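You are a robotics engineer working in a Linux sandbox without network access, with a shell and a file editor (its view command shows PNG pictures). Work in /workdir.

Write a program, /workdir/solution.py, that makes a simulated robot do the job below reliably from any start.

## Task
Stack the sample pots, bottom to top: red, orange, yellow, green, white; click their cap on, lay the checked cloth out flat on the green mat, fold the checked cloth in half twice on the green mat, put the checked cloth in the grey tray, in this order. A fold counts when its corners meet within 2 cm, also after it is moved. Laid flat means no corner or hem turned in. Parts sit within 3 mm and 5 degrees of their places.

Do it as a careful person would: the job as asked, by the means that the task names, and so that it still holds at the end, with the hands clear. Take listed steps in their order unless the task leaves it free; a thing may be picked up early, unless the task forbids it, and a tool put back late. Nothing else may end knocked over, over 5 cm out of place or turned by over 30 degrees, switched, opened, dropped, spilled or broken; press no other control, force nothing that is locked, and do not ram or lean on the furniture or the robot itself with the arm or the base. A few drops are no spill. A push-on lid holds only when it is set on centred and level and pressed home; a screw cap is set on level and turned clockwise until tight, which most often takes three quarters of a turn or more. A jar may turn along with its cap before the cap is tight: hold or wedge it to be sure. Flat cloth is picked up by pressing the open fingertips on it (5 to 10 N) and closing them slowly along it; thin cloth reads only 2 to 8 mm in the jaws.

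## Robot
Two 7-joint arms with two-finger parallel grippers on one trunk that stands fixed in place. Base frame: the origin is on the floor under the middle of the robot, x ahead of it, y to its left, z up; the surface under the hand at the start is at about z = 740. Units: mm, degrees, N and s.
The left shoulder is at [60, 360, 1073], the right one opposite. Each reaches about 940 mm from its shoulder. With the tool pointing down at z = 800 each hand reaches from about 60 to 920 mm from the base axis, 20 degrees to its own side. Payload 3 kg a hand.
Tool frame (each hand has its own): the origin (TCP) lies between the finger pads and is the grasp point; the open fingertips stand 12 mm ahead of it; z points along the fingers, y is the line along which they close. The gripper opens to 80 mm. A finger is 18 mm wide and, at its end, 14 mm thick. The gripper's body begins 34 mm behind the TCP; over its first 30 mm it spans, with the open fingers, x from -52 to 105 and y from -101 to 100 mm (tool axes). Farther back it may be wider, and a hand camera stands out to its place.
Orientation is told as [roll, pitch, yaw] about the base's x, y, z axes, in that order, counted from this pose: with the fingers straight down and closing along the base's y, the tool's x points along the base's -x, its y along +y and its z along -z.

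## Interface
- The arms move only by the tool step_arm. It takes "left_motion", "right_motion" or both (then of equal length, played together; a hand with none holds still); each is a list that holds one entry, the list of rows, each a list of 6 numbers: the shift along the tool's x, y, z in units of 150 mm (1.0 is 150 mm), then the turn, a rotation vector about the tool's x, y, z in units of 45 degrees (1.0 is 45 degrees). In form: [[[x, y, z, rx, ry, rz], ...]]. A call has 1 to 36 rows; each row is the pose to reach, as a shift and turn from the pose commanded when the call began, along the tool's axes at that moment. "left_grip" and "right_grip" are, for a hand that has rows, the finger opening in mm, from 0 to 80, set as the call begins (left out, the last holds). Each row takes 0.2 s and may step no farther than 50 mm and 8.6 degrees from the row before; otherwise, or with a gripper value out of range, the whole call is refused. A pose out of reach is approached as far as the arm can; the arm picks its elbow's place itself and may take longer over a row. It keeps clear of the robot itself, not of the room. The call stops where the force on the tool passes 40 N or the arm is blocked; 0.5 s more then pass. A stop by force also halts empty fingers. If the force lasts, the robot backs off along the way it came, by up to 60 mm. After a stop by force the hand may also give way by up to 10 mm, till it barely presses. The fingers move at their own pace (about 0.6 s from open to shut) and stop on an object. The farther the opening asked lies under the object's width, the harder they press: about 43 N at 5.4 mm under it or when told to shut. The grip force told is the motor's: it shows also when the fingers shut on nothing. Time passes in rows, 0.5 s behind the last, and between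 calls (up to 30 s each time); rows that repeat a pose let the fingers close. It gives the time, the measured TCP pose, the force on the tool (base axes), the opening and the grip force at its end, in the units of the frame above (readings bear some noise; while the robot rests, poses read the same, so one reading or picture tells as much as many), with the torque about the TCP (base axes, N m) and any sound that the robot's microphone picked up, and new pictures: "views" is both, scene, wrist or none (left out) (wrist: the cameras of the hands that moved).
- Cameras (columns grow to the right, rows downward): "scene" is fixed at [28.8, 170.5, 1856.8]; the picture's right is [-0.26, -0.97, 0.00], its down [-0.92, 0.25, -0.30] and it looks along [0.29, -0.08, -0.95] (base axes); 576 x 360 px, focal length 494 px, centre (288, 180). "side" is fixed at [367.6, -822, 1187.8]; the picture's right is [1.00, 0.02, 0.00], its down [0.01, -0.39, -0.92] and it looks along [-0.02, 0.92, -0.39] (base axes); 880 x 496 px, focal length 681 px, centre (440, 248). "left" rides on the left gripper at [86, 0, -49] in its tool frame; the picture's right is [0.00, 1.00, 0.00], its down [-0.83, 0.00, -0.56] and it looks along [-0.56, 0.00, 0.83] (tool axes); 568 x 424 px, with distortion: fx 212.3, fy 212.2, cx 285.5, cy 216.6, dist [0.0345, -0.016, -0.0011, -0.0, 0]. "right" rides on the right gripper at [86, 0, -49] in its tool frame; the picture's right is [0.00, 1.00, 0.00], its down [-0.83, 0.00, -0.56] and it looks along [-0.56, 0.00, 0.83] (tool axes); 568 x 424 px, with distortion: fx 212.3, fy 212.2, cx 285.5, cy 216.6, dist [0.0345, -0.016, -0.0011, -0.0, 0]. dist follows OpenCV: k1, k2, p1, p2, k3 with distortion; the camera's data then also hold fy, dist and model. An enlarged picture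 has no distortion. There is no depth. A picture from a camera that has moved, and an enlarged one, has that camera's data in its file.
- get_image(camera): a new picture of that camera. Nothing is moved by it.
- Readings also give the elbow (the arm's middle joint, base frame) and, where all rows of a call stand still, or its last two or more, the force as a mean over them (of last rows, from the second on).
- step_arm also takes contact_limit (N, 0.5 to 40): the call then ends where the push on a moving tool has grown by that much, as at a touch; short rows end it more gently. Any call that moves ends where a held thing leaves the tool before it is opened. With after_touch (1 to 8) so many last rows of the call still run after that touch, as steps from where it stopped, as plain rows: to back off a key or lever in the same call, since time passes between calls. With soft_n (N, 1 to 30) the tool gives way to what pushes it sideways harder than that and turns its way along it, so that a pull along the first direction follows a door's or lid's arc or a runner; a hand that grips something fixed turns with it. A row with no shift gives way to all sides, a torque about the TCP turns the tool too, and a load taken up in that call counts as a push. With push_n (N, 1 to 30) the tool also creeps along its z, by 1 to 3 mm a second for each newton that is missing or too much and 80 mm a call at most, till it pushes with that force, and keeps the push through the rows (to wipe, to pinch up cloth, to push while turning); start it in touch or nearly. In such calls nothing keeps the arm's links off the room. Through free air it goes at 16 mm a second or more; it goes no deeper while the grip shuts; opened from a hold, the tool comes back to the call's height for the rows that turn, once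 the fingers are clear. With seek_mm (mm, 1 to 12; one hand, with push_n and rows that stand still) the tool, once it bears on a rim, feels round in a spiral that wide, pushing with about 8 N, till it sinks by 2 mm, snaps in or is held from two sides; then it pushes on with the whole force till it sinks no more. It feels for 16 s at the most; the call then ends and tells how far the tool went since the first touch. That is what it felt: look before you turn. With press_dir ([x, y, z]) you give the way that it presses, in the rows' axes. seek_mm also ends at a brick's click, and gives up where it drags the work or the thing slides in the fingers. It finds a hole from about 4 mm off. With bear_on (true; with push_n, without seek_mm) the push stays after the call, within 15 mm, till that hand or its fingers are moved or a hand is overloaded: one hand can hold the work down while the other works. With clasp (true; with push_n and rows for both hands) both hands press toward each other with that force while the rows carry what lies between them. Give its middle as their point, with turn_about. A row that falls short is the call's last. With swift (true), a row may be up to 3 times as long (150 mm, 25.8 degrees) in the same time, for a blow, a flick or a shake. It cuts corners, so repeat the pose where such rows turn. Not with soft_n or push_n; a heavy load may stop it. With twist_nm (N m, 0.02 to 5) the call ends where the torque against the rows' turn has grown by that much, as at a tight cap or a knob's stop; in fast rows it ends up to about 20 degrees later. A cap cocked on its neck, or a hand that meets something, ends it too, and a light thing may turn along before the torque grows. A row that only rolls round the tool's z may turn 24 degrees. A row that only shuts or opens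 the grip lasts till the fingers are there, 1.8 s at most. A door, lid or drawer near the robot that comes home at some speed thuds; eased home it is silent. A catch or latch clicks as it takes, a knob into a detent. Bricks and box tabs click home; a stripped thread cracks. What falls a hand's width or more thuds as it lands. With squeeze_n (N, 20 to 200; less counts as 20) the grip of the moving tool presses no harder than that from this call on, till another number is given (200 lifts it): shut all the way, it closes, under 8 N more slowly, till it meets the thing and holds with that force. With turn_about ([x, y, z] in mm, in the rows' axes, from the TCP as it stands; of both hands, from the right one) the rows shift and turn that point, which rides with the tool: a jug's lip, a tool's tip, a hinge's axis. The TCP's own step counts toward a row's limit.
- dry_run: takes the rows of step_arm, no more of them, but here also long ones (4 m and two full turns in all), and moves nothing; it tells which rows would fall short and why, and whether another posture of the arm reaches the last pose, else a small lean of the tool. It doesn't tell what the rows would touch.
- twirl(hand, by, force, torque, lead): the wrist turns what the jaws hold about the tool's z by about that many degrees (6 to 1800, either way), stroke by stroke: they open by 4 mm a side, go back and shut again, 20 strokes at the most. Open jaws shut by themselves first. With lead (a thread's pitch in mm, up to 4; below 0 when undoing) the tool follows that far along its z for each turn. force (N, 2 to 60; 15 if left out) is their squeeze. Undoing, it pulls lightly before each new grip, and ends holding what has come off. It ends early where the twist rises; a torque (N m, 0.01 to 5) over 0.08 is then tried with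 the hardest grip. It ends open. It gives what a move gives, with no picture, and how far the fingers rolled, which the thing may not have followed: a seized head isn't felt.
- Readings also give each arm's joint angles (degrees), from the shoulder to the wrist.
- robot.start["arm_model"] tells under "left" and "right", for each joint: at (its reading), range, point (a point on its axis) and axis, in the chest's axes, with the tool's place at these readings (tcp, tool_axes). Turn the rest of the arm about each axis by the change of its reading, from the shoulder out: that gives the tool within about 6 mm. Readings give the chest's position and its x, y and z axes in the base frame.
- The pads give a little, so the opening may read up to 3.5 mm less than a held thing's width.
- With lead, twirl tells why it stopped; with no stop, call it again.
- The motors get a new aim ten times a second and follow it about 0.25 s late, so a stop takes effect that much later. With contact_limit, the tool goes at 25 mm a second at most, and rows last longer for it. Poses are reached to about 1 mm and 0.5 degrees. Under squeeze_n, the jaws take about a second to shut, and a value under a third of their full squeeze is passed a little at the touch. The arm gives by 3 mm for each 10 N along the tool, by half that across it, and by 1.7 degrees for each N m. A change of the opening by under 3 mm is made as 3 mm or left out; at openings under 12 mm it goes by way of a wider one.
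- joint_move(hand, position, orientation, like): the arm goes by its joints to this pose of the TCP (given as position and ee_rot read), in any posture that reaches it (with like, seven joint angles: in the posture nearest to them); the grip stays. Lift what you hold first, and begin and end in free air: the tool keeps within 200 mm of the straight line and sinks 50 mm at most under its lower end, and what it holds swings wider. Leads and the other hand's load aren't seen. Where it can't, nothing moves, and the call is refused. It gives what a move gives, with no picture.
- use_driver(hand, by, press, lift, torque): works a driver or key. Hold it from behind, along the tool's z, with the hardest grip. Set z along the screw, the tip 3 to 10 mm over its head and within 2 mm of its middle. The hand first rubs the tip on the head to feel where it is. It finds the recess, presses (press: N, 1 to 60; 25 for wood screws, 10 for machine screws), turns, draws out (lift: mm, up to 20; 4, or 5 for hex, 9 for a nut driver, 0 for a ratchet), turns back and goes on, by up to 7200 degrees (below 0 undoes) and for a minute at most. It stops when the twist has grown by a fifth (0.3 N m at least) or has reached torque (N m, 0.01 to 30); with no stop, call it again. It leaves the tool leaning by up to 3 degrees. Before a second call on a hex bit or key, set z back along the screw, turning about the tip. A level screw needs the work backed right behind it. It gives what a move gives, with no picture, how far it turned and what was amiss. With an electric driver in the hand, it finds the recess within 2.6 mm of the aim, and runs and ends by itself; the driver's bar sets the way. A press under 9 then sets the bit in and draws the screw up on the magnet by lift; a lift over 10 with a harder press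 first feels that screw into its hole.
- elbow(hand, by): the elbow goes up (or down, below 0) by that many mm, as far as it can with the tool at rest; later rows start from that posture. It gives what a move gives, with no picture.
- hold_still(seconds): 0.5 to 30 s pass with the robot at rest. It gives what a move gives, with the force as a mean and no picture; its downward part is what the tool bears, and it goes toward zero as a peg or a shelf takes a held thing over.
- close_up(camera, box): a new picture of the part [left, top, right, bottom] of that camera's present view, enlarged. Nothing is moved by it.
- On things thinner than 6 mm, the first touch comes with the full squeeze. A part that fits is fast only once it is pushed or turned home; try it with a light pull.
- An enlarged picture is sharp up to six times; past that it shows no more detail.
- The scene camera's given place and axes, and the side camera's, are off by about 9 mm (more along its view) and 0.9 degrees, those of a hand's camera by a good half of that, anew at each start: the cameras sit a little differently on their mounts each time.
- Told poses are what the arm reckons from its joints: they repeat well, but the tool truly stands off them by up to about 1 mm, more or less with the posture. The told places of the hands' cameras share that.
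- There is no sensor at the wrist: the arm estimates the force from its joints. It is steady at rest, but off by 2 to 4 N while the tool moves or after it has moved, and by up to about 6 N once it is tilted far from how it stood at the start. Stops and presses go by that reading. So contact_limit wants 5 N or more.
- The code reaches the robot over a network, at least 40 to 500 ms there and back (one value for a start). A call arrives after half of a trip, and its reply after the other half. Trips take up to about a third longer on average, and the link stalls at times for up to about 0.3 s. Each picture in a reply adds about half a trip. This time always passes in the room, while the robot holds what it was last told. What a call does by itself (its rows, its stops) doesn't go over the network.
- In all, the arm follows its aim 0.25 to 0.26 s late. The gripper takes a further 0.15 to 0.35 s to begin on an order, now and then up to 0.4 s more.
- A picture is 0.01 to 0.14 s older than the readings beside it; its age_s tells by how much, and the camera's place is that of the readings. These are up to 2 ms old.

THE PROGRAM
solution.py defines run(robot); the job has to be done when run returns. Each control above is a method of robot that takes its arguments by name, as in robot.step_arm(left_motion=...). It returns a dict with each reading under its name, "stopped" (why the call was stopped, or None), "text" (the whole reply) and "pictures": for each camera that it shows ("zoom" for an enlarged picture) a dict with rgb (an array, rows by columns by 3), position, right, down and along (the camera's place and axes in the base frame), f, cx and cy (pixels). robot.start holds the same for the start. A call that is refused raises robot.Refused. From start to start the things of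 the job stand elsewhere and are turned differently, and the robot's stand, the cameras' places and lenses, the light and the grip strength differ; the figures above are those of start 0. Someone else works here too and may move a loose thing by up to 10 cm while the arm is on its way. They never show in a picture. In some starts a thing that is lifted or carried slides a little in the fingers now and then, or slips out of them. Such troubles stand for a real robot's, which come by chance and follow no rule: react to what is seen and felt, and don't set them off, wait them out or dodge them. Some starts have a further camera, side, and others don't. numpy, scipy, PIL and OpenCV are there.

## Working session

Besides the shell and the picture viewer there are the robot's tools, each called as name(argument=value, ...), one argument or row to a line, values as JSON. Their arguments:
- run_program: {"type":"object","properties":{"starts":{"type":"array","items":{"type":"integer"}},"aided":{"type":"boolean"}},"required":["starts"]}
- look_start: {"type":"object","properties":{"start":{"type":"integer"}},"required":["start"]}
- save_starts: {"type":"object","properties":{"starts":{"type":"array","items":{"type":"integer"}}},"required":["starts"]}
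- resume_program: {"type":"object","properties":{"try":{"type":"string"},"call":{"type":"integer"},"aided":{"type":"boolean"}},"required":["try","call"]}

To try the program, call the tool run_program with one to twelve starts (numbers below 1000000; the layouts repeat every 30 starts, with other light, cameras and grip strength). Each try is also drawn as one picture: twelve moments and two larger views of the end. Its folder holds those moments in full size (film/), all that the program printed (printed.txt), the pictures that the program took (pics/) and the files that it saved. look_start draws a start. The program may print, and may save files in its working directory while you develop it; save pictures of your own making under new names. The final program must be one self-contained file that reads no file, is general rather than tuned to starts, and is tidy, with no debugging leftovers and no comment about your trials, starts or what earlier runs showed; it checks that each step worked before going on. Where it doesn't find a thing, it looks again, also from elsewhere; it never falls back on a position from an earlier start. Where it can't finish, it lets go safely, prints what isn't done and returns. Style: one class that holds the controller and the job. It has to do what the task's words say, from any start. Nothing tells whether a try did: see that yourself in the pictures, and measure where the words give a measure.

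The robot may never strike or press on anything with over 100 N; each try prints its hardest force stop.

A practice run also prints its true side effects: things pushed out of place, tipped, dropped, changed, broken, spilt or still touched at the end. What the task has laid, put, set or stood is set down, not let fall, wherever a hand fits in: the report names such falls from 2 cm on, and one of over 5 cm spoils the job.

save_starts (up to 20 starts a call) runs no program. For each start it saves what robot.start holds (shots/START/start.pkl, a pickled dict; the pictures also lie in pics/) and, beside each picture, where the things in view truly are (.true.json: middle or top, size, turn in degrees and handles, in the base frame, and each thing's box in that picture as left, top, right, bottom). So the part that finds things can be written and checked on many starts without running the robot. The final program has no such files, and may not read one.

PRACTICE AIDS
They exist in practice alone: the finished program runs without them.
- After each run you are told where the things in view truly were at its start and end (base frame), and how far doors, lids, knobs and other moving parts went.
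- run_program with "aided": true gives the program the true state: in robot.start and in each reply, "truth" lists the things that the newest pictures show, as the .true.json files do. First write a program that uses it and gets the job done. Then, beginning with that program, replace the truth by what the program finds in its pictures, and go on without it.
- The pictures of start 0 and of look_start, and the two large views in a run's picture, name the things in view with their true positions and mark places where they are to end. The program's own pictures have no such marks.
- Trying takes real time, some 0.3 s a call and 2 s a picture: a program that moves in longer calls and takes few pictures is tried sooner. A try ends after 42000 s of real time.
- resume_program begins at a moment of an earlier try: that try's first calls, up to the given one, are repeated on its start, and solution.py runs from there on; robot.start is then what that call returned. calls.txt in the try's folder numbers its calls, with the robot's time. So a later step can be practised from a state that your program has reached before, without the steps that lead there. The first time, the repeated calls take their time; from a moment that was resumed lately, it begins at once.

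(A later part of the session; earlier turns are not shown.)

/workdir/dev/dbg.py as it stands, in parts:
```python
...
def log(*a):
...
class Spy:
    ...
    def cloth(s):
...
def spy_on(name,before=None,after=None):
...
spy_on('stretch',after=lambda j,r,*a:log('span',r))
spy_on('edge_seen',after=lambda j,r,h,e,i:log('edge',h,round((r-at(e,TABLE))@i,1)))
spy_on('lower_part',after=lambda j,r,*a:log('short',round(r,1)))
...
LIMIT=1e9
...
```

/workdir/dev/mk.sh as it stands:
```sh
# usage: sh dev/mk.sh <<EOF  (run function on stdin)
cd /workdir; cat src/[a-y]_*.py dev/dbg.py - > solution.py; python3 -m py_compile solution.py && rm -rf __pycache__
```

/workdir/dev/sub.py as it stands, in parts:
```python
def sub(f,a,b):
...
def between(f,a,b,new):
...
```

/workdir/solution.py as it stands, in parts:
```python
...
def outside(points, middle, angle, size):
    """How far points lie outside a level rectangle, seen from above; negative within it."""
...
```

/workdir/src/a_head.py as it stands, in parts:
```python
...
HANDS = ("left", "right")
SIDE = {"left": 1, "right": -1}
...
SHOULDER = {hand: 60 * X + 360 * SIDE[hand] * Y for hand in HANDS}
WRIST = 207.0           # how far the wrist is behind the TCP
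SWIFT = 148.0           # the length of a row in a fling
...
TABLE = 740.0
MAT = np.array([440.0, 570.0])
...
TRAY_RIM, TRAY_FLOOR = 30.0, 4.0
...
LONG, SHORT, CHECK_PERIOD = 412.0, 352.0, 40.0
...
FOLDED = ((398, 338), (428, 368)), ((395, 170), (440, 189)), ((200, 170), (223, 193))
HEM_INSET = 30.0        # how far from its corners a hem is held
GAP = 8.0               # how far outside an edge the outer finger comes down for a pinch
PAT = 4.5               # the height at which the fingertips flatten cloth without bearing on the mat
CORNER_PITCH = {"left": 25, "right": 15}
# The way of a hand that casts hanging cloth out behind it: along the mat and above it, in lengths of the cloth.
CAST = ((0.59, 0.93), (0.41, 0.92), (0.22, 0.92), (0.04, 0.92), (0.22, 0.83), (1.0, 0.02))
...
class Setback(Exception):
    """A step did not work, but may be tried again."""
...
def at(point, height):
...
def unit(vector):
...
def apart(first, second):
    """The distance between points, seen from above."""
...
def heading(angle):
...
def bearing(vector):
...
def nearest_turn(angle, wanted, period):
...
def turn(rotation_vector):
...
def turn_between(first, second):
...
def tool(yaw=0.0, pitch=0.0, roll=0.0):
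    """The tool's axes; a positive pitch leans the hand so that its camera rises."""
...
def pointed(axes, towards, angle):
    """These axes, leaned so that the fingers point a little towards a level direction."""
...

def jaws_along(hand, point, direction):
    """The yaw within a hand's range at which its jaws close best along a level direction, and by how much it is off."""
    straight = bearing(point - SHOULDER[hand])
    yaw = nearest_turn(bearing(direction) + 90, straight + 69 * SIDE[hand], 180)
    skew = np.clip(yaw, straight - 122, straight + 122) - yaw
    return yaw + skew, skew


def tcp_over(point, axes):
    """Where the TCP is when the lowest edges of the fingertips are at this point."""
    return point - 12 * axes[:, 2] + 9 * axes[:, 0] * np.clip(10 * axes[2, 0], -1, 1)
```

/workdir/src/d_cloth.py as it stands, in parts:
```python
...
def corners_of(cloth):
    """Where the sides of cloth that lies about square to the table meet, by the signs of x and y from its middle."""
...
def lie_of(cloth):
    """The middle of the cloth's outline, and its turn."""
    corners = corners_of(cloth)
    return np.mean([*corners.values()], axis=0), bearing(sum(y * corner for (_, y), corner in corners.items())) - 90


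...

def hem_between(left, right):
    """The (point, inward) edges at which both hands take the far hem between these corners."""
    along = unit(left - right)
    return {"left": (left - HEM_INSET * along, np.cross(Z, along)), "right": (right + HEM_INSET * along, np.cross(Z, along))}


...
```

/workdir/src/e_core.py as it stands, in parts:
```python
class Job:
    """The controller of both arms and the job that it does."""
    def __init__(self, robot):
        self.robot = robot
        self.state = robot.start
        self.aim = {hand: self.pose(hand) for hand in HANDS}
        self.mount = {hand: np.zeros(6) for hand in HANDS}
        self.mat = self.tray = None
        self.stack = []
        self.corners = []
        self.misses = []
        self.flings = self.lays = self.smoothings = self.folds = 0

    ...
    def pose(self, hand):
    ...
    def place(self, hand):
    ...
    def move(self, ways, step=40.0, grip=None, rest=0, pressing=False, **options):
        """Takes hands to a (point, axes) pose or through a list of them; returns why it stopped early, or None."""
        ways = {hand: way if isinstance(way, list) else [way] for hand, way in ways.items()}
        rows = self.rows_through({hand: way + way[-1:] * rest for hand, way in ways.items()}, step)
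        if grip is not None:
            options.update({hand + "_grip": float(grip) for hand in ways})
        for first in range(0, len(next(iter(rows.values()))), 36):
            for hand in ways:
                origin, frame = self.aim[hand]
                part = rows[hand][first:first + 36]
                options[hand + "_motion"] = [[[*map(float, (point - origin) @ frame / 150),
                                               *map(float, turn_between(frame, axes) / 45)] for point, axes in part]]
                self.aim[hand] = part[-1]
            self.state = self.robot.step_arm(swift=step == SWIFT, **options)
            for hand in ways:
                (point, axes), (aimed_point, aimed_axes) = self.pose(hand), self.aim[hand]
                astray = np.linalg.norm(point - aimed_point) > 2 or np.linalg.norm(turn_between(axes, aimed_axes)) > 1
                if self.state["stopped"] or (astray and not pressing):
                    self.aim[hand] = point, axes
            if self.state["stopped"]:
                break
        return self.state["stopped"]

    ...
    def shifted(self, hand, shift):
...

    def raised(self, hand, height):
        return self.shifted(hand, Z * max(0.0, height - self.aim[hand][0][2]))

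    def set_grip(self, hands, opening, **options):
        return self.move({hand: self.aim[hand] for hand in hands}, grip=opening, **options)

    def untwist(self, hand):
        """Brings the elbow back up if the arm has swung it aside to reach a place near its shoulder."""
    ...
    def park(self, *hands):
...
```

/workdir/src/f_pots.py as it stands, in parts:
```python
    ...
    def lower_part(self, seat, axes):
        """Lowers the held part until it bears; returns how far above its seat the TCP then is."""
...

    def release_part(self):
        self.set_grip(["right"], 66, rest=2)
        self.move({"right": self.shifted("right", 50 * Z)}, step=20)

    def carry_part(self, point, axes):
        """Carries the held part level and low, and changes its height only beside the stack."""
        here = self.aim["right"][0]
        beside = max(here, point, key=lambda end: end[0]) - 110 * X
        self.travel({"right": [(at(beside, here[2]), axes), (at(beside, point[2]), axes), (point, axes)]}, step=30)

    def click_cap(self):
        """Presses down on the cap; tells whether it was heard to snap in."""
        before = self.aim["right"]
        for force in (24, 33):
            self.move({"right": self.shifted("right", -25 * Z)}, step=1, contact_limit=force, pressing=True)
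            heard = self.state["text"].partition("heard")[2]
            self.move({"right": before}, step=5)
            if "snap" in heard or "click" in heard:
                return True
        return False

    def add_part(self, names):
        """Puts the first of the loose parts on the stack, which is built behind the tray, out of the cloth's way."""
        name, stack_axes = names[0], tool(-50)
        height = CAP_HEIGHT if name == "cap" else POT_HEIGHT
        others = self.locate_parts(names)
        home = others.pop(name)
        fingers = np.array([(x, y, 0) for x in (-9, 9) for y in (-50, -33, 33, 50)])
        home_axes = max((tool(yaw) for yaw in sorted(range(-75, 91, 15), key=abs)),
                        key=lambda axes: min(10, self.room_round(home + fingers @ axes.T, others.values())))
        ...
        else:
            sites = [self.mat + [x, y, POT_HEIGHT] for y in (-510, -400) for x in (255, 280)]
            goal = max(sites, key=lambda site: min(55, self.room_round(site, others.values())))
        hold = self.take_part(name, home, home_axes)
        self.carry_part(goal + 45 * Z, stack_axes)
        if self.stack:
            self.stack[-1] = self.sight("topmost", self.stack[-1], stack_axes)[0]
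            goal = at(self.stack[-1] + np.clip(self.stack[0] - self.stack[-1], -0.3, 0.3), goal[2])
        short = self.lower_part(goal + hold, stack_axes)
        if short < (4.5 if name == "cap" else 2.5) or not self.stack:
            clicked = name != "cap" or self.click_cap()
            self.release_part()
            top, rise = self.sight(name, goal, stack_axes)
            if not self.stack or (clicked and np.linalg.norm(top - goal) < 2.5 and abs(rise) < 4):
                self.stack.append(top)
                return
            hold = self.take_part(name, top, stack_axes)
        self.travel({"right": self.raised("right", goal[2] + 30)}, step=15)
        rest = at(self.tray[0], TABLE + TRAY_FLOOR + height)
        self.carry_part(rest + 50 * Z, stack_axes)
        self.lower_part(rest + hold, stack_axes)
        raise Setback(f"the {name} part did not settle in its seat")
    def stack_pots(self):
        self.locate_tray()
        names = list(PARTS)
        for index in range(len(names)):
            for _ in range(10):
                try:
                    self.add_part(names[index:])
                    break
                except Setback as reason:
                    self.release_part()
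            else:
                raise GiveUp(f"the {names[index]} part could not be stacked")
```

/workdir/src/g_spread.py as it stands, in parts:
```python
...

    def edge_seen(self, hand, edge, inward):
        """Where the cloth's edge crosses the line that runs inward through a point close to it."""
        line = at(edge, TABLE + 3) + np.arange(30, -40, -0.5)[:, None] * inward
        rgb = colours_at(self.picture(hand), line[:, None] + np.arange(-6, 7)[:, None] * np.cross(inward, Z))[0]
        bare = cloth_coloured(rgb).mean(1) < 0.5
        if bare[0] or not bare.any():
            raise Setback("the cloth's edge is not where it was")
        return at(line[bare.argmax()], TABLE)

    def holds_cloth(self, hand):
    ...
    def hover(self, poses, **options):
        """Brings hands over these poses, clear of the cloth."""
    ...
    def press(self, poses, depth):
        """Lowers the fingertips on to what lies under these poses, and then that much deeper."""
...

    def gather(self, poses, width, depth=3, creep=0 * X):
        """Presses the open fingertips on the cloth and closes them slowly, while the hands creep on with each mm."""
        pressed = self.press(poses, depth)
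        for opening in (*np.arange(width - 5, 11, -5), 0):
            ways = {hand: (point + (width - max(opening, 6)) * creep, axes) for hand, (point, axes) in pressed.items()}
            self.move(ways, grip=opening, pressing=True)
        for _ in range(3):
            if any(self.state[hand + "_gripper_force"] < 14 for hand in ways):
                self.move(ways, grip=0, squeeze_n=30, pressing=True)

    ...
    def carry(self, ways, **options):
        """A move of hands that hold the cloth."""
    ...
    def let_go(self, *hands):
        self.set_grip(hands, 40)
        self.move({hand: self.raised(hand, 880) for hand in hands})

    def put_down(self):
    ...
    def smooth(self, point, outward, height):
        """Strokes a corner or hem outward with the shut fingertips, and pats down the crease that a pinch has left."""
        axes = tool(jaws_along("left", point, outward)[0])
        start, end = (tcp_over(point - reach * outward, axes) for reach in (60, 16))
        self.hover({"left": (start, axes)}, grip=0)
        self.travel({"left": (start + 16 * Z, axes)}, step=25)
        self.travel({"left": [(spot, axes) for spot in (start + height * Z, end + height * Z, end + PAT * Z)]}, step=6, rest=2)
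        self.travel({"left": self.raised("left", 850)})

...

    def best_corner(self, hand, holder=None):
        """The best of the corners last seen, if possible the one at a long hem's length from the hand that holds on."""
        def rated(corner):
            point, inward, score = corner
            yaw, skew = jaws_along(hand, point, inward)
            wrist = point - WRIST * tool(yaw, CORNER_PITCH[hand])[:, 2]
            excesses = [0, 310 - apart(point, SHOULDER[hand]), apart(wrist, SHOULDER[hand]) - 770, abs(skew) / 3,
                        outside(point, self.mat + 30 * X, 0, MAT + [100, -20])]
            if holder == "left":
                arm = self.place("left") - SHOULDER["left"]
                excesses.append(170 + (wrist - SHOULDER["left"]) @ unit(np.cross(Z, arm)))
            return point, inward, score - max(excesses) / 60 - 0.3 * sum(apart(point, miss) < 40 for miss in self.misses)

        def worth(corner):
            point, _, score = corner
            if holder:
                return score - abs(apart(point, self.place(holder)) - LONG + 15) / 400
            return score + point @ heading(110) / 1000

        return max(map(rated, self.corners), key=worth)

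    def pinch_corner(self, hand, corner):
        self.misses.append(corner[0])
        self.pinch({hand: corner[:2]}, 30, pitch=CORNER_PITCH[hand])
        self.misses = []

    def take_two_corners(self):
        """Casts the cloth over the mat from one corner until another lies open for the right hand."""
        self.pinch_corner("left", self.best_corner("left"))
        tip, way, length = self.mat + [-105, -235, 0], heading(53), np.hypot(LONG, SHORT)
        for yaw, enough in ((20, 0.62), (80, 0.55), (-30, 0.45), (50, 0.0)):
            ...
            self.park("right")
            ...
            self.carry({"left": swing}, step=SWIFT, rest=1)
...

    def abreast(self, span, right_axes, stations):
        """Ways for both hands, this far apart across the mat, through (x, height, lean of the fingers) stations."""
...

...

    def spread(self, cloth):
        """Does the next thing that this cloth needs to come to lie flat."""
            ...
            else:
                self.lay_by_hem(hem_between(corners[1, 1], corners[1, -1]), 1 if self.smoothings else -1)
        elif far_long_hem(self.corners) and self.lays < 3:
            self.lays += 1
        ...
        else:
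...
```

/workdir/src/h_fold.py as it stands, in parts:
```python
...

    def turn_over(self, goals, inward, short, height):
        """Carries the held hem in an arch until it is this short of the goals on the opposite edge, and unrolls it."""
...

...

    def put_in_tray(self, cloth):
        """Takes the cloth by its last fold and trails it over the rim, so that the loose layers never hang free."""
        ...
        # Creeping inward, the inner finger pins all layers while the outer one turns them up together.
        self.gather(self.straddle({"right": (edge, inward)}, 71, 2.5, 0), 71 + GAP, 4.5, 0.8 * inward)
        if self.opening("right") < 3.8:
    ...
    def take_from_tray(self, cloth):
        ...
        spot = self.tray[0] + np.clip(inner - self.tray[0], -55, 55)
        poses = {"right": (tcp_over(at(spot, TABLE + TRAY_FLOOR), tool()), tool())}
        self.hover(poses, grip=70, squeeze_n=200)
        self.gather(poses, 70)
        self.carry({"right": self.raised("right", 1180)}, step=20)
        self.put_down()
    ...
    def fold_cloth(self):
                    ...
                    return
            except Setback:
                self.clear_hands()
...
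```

View /workdir/pics/m.png

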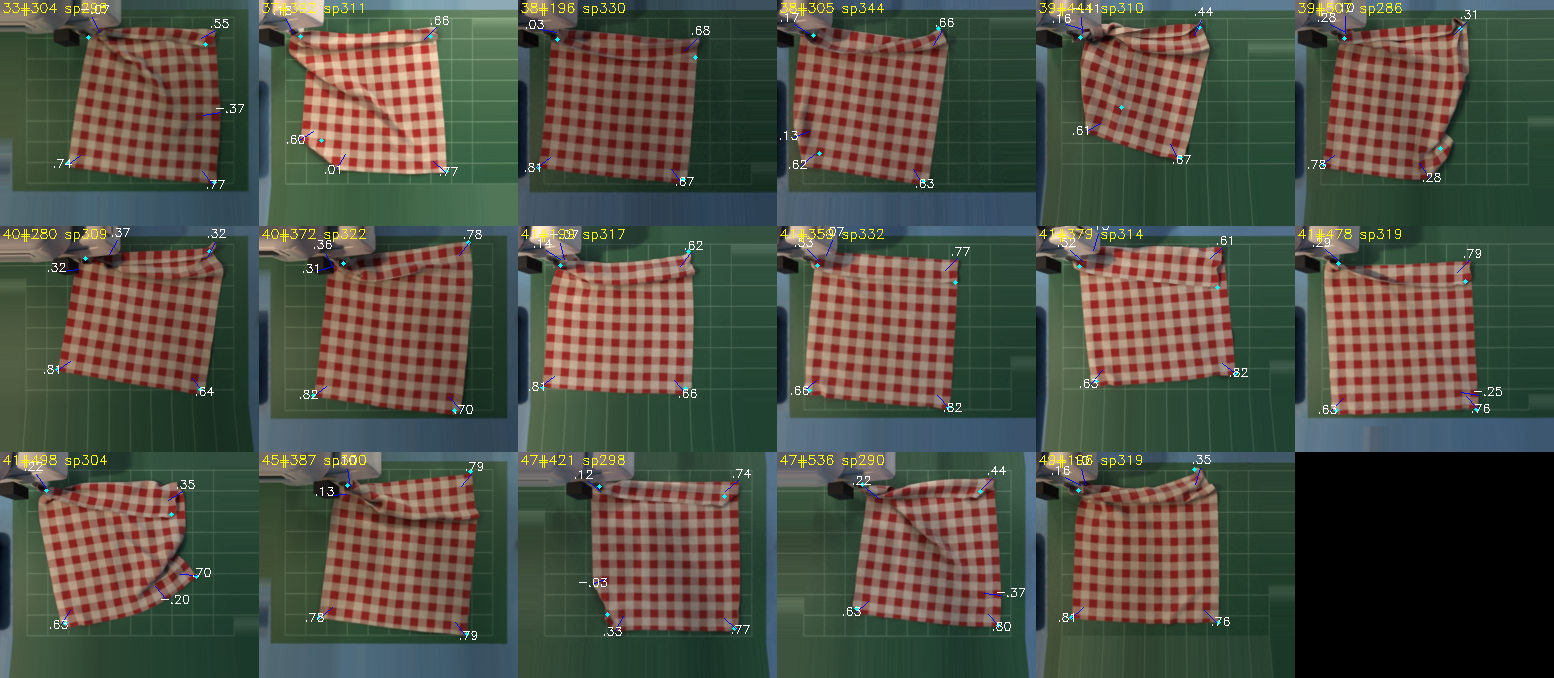

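```bash
cd /workdir && cp -r src src_052 && python3 - <<'E'
exec(open('dev/sub.py').read())
# head
between('a_head.py','HEM_INSET =','GAP =','BITE = 30.0             # how much of a corner the jaws take\n')
sub('a_head.py','CORNER_PITCH = {"left": 25, "right": 15}\n','''# How the hands take the cloth: the yaw that each prefers, counted from the straight way out of its shoulder, and its pitch.
CASTING = {"left": (69, 25), "right": (-69, 15)}
LAYING = {"left": (69, 15), "right": (40, 0)}
UPRIGHT = {"left": (0, 0), "right": (-40, 0)}
''')
between('a_head.py','def jaws_along','def tcp_over','''def jaws_along(hand, point, direction, hold):
    """The axes within a hand's range at which its jaws close best along a level direction, and how far they are off."""
    straight, (preferred, pitch) = bearing(point - SHOULDER[hand]), hold[hand]
    yaw = nearest_turn(bearing(direction) + 90, straight + preferred, 180)
    skew = np.clip(yaw, straight - 120, straight + 120) - yaw
    return tool(yaw + skew, pitch), skew


''')
# cloth
between('d_cloth.py','def hem_between',None,'''def hem_corners(middle, outward, length=LONG):
    """The (point, outward) corners of a hem that runs across the table, for both hands."""
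    along = np.cross(Z, outward) * np.sign(outward[0])
    return {hand: (middle + SIDE[hand] * length / 2 * along, unit(outward + SIDE[hand] * along)) for hand in HANDS}


def far_tips(cloth):
    """The (point, inward) far corners of cloth that lies about square to the table, for both hands."""
    ways = {hand: heading(lie_of(cloth)[1] + 45 * SIDE[hand]) for hand in HANDS}
    return {hand: (cloth[cloth @ way > (cloth @ way).max() - 5].mean(0), -way) for hand, way in ways.items()}


def far_long_hem(corners):
    """The (point, inward) corners of a long hem that lies open on the cloth's far side, for both hands, or None."""
    for left, right in permutations([corner for corner in corners if corner[2] > 0.45], 2):
        hem = left[0] - right[0]
        square = bearing(hem) + 90
        skews = nearest_turn(np.array([bearing(left[1]) - 45, bearing(right[1]) + 45]) - square, 0, 360)
        if SHORT + 20 < np.linalg.norm(hem) < LONG + 15 and abs(square - 180) < 25 and np.abs(skews).max() < 32:
            return {"left": left[:2], "right": right[:2]}
    return None


''')
# core
sub('e_core.py','''            self.state = self.robot.step_arm(swift=step == SWIFT, **options)
''','''            self.state = self.robot.step_arm(swift=step == SWIFT, **options)
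            self.heard += self.state["text"].partition("heard")[2]
''')
sub('e_core.py','''        self.stack = []
''','''        self.heard = ""
        self.stack = []
''')
between('e_core.py','    def raised','    def set_grip','''    def raised(self, hand, height):
        """The pose to which a hand rises; close to its shoulder it has to lean out to do so."""
        point, axes = self.shifted(hand, Z * max(0.0, height - self.aim[hand][0][2]))
        cramped = np.clip(325 - apart(point - WRIST * axes[:, 2], SHOULDER[hand]), 0, 80)
        return point, pointed(axes, unit(at(SHOULDER[hand] - point, 0)), np.degrees(cramped / WRIST))

''')
# pots
between('f_pots.py','    def release_part','    def carry_part','''    def release_part(self):
        for _ in range(3):
            if not self.set_grip(["right"], 66, rest=2):
                break
        self.move({"right": self.shifted("right", 50 * Z)}, step=20, grip=66)

''')
between('f_pots.py','    def click_cap','    def add_part','''    def click_cap(self):
        """Presses down on the cap; tells whether it was heard to snap in."""
        before = self.aim["right"]
        for force in (24, 33):
            self.move({"right": self.shifted("right", -25 * Z)}, step=1, contact_limit=force, pressing=True)
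            self.move({"right": before}, step=5)
            if "snap" in self.heard or "click" in self.heard:
                return True
        return False

''')
sub('f_pots.py','''        short = self.lower_part(goal + hold, stack_axes)
''','''        self.heard = ""
        short = self.lower_part(goal + hold, stack_axes)
''')
sub('f_pots.py','''            clicked = name != "cap" or self.click_cap()
''','''            slack = 2.5 if name != "cap" else 6 * self.click_cap()
''')
sub('f_pots.py','(clicked and np.linalg.norm(top - goal) < 2.5 and abs(rise) < 4)','(np.linalg.norm(top - goal) < slack and abs(rise) < slack + 1.5)')
sub('f_pots.py','except Setback as reason:','except Setback:')
# handling
between('g_spread.py','    def gather','    def carry','''    def gather(self, poses, width, depth=3, creep=0.0):
        """Presses the open fingertips on the cloth and closes them slowly.

        The poses are (point, axes, inward); for each mm that the jaws close, the hands creep that far inward.
        """
        pressed = self.press({hand: pose[:2] for hand, pose in poses.items()}, depth)
        for opening in (*np.arange(width - 5, 11, -5), 0):
            ways = {hand: (point + (width - max(opening, 6)) * creep * poses[hand][2], axes)
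                    for hand, (point, axes) in pressed.items()}
            self.move(ways, grip=opening, pressing=True)
        for _ in range(3):
            if any(self.state[hand + "_gripper_force"] < 14 for hand in ways):
                self.move(ways, grip=0, squeeze_n=20, pressing=True)

    def straddle(self, edges, hold, bite, roll):
        """Hovers over (point, inward) edges; returns the poses with one finger on the mat and one a bite inside."""
        poses = {}
        for hand, (edge, inward) in edges.items():
            axes, skew = jaws_along(hand, edge, inward, hold)
            across = turn(skew * Z) @ inward
            axes = pointed(axes, across, roll)
            inner = at(edge, TABLE) + bite * unit(inward + across)
            poses[hand] = tcp_over(inner - across * (bite + GAP) / 2, axes), axes, across
        self.hover({hand: pose[:2] for hand, pose in poses.items()}, grip=bite + GAP, squeeze_n=200)
        return {hand: (point + self.edge_shift(hand, *edges[hand]), *rest) for hand, (point, *rest) in poses.items()}

    def pinch(self, edges, hold, bite=BITE, roll=1.5, creep=0.5):
        """Pinches up the cloth at (point, inward) edges."""
        for bite in bite + np.array([0, 4, 8]):
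            self.gather(self.straddle(edges, hold, bite, roll), bite + GAP, creep=creep)
            edges = {hand: edge for hand, edge in edges.items() if not self.holds_cloth(hand)}
            if not edges:
                return
        raise Setback("the cloth could not be pinched up")

''')
sub('g_spread.py','''    def edge_seen(self, hand, edge, inward):
        """Where the cloth's edge crosses the line that runs inward through a point close to it."""''','''    def edge_shift(self, hand, edge, inward):
        """The way from where the cloth's edge is expected to where it is seen, along the line that runs inward."""''')
sub('g_spread.py','return at(line[bare.argmax()], TABLE)','return at(line[bare.argmax()] - edge, 0)')
sub('g_spread.py','''        self.move({hand: self.raised(hand, 880) for hand in hands})
''','''        self.move({hand: self.raised(hand, 880) for hand in hands}, grip=40)

    def short_of(self, goals, hold, flap, height):
        """The poses from which held flaps of this length reach their (point, outward) goals."""
        axes = {hand: jaws_along(hand, *goal, hold)[0] for hand, goal in goals.items()}
        return {hand: (tcp_over(point + height * Z - flap * outward, axes[hand]), axes[hand])
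                for hand, (point, outward) in goals.items()}

    def unroll(self, goals, hold, flap, height):
        """Sets the held flaps down and strokes them out to their (point, outward) goals."""
        self.carry(self.short_of(goals, hold, flap, height), step=12)
        self.set_grip(goals, 15)
        self.move({hand: [self.shifted(hand, along * outward + rise * Z)
                          for along, rise in ((10, 0), (16, 4), (flap + 6, 4), (flap + 6, PAT - height))]
                   for hand, (_, outward) in goals.items()}, step=5, grip=15, rest=2)
        self.move({hand: self.shifted(hand, 12 * Z) for hand in goals})
        self.let_go(*goals)
        self.park("right")
        self.smoothings = 0
''')
sub('g_spread.py','''        axes = tool(jaws_along("left", point, outward)[0])
''','''        out = point - SHOULDER["left"]
        axes = tool(nearest_turn(bearing(outward), bearing(out), 90), np.interp(apart(out, 0 * X), [320, 420], [20, 0]))
''')
between('g_spread.py','    def best_corner','    def take_two','''    def best_corner(self, hand, holder=None):
        """The best of the corners last seen, if possible the one at a long hem's length from the hand that holds on."""
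        def rated(corner):
            point, inward, score = corner
            axes, skew = jaws_along(hand, point, inward, CASTING)
            wrist, reach = point - WRIST * axes[:, 2], apart(point, SHOULDER[hand])
            excesses = [0, 310 - reach, (420 - reach) / 7, apart(wrist, SHOULDER[hand]) - 770, abs(skew) / 3,
                        outside(point, self.mat + 30 * X, 0, MAT + [100, -20])]
            if holder == "left":
                arm = self.place("left") - SHOULDER["left"]
                excesses.append(170 + (wrist - SHOULDER["left"]) @ unit(np.cross(Z, arm)))
            return point, inward, score - max(excesses) / 60 - 0.3 * sum(apart(point, miss) < 40 for miss in self.misses)

        def worth(corner):
            point, _, score = corner
            if holder:
                return min(score, 0.55 + score / 10) - abs(apart(point, self.place(holder)) - LONG + 20) / 400
            return score + point @ heading(110) / 1000

        return max(map(rated, self.corners), key=worth)

    def pinch_corner(self, hand, corner):
        self.misses.append(corner[0])
        self.pinch({hand: corner[:2]}, CASTING, creep=0)
        self.misses = []

''')
between('g_spread.py','    def abreast','    def spread','''    def abreast(self, span, axes, stations):
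        """Ways for both hands, this far apart across the mat, through (x, height, lean of the fingers) stations."""
        return {hand: [(np.array([x, self.lane + SIDE[hand] * span / 2, TABLE + height]), pointed(axes[hand], X, lean))
                       for x, height, lean in stations] for hand in HANDS}

    def stretch(self, widest, axes):
        """Lifts the cloth that both hands hold and draws it taut; returns how far apart they then are."""
        span = np.clip(apart(*map(self.place, HANDS)), 290, min(widest, 460)) - 20
        self.carry(self.abreast(span, axes, [(540, 210, 0), (420, 440, 0)]), step=35)
        self.move(self.abreast(widest, axes, [(420, 440, 0)]), step=3, contact_limit=6)
        return apart(*map(self.place, HANDS))

    def fling(self, span, axes, hang, hem, way):
        """Flings the cloth along x in this way (1 or -1), and draws it back over the mat to near the x of the hem."""
        top = hang + 45
        start, *swing, end = [(hem + way * along, height, way * lean) for along, height, lean in (
            (100, top, 0), (190, top, 7), (280, top, 14), (370, top, 20), (280, top - 50, 15), (120, 50, 0), (45, 32, 0))]
        self.carry(self.abreast(span, axes, [start]), rest=3)
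        self.carry(self.abreast(span, axes, swing), step=SWIFT, rest=1)
        self.carry(self.abreast(span, axes, [end]), step=20)

    def fling_by_corners(self):
        """Gives the left hand a new corner, and flings the cloth open from it and the one in the right hand."""
        if self.holds_cloth("right") and self.flings < 4:
            self.pinch_corner("left", self.best_corner("left", "right"))
        else:
            self.let_go("right")
            self.park("right")
            self.take_two_corners()
            self.flings = 0
        axes = {"left": tool(90, 15), "right": pointed(tool(), Y, 15)}
        span = self.stretch(np.hypot(LONG, SHORT) - 60, axes)
        hang = np.interp(span, [SHORT - 10, SHORT + 10, LONG + 10, LONG + 50], [LONG, SHORT, SHORT, 290])
        self.fling(span - 25, axes, hang, 290, 1)
        self.let_go("left")
        self.flings += 1

    def lay_by_hem(self, corners, way=-1):
        """Takes the far corners, flings the cloth out and lays them down; flung away from the robot, it turns over."""
        self.let_go("right")
        self.pinch(corners, LAYING)
        hem = self.far_hem if way < 0 else 305
        axes = {"left": tool(84 - 36 * way, 15), "right": tool(90 + 40 * way)}
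        span = self.stretch(LONG - 2 ** 0.5 * BITE, axes)
        self.fling(span - 8, axes, SHORT, hem, way)
        self.unroll(hem_corners(at((hem, self.lane), TABLE), -way * X, span + 2 ** 0.5 * (BITE - 3)), LAYING, BITE - 3, 5)

''')
sub('g_spread.py','''            corners = corners_of(cloth)
            dents =''','''            dents =''')
sub('g_spread.py','hem_between(corners[1, 1], corners[1, -1]), 1 if','far_tips(cloth), 1 if')
sub('g_spread.py','elif far_long_hem(self.corners) and self.lays < 3:','elif len(cloth) > 0.6 * LONG * SHORT and far_long_hem(self.corners) and self.lays < 3:')
between('h_fold.py','    def turn_over','    def put_in_tray','''    def turn_over(self, goals, way, hold, flap, height):
        """Carries the held flaps in an arch along this way to their (point, outward) goals on the opposite edge."""
        ways = {}
        for hand, (end, end_axes) in self.short_of(goals, hold, flap, height).items():
            start, axes = self.place(hand), self.aim[hand][1]
            crown = (start + end) / 2 + 0.43 * apart(start, end) * Z
            ways[hand] = [(start + 20 * way + 40 * Z, axes), (crown, axes @ turn(turn_between(axes, end_axes) / 2)),
                          (end - 50 * way + 50 * Z, end_axes)]
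        self.carry(ways, step=22)
        for hand, (point, outward) in goals.items():
            ahead = point - 35 * (outward - (outward @ way) * way)
            goals[hand] = point + self.edge_shift(hand, ahead, -way), outward
        self.unroll(goals, hold, flap, height)
        self.folds += 1

    def fold_lengthwise(self, cloth):
        left, right = (corners_of(cloth)[-1, y] for y in (1, -1))
        way = np.cross(Z, unit(left - right))
        self.pinch(far_tips(cloth), LAYING)
        self.turn_over(hem_corners((left + right) / 2, way, min(apart(left, right), LONG) - 3), way, LAYING, BITE - 3, 5)

    def fold_across(self, cloth):
        corners = corners_of(cloth)
        edge, goal = (corners[-1, y] + 85 * unit(corners[1, y] - corners[-1, y]) for y in (-1, 1))
        way = unit(goal - edge)
        self.pinch({"left": (edge, way)}, UPRIGHT, 44, roll=2.5, creep=0.55)
        self.turn_over({"left": (goal, way)}, way, UPRIGHT, 37, 10)

''')
sub('h_fold.py','self.straddle({"right": (edge, inward)}, 71, 2.5, 0), 71 + GAP, 4.5, 0.8 * inward)','self.straddle({"right": (edge, inward)}, UPRIGHT, 71, 2.5), 71 + GAP, 4.5, 0.8)')
sub('h_fold.py','''        poses = {"right": (tcp_over(at(spot, TABLE + TRAY_FLOOR), tool()), tool())}
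        self.hover(poses, grip=70, squeeze_n=200)
        self.gather(poses, 70)
''','''        point = tcp_over(at(spot, TABLE + TRAY_FLOOR), tool())
        self.hover({"right": (point, tool())}, grip=70, squeeze_n=200)
        self.gather({"right": (point, tool(), Y)}, 70)
''')
s=open('dev/dbg.py').read()
s=s.replace("spy_on('edge_seen',after=lambda j,r,h,e,i:log('edge',h,round((r-at(e,TABLE))@i,1)))","spy_on('edge_shift',after=lambda j,r,h,e,i:log('edge',h,round(r@i,1)))")
open('dev/dbg.py','w').write(s)
E
grep -n "CORNER_PITCH\|HEM_INSET\|edge_seen\|hem_between" src/*.py
cat > dev/r_cloth.py <<'E'
def run(robot):
    global LIMIT; LIMIT=450
    Job.stack_pots=Job.locate_tray
    Job(Spy(robot)).run()
E
sh dev/mk.sh < dev/r_cloth.py; python3 -m pyflakes solution.py 2>/dev/null | head
```

```text
(no output)
```

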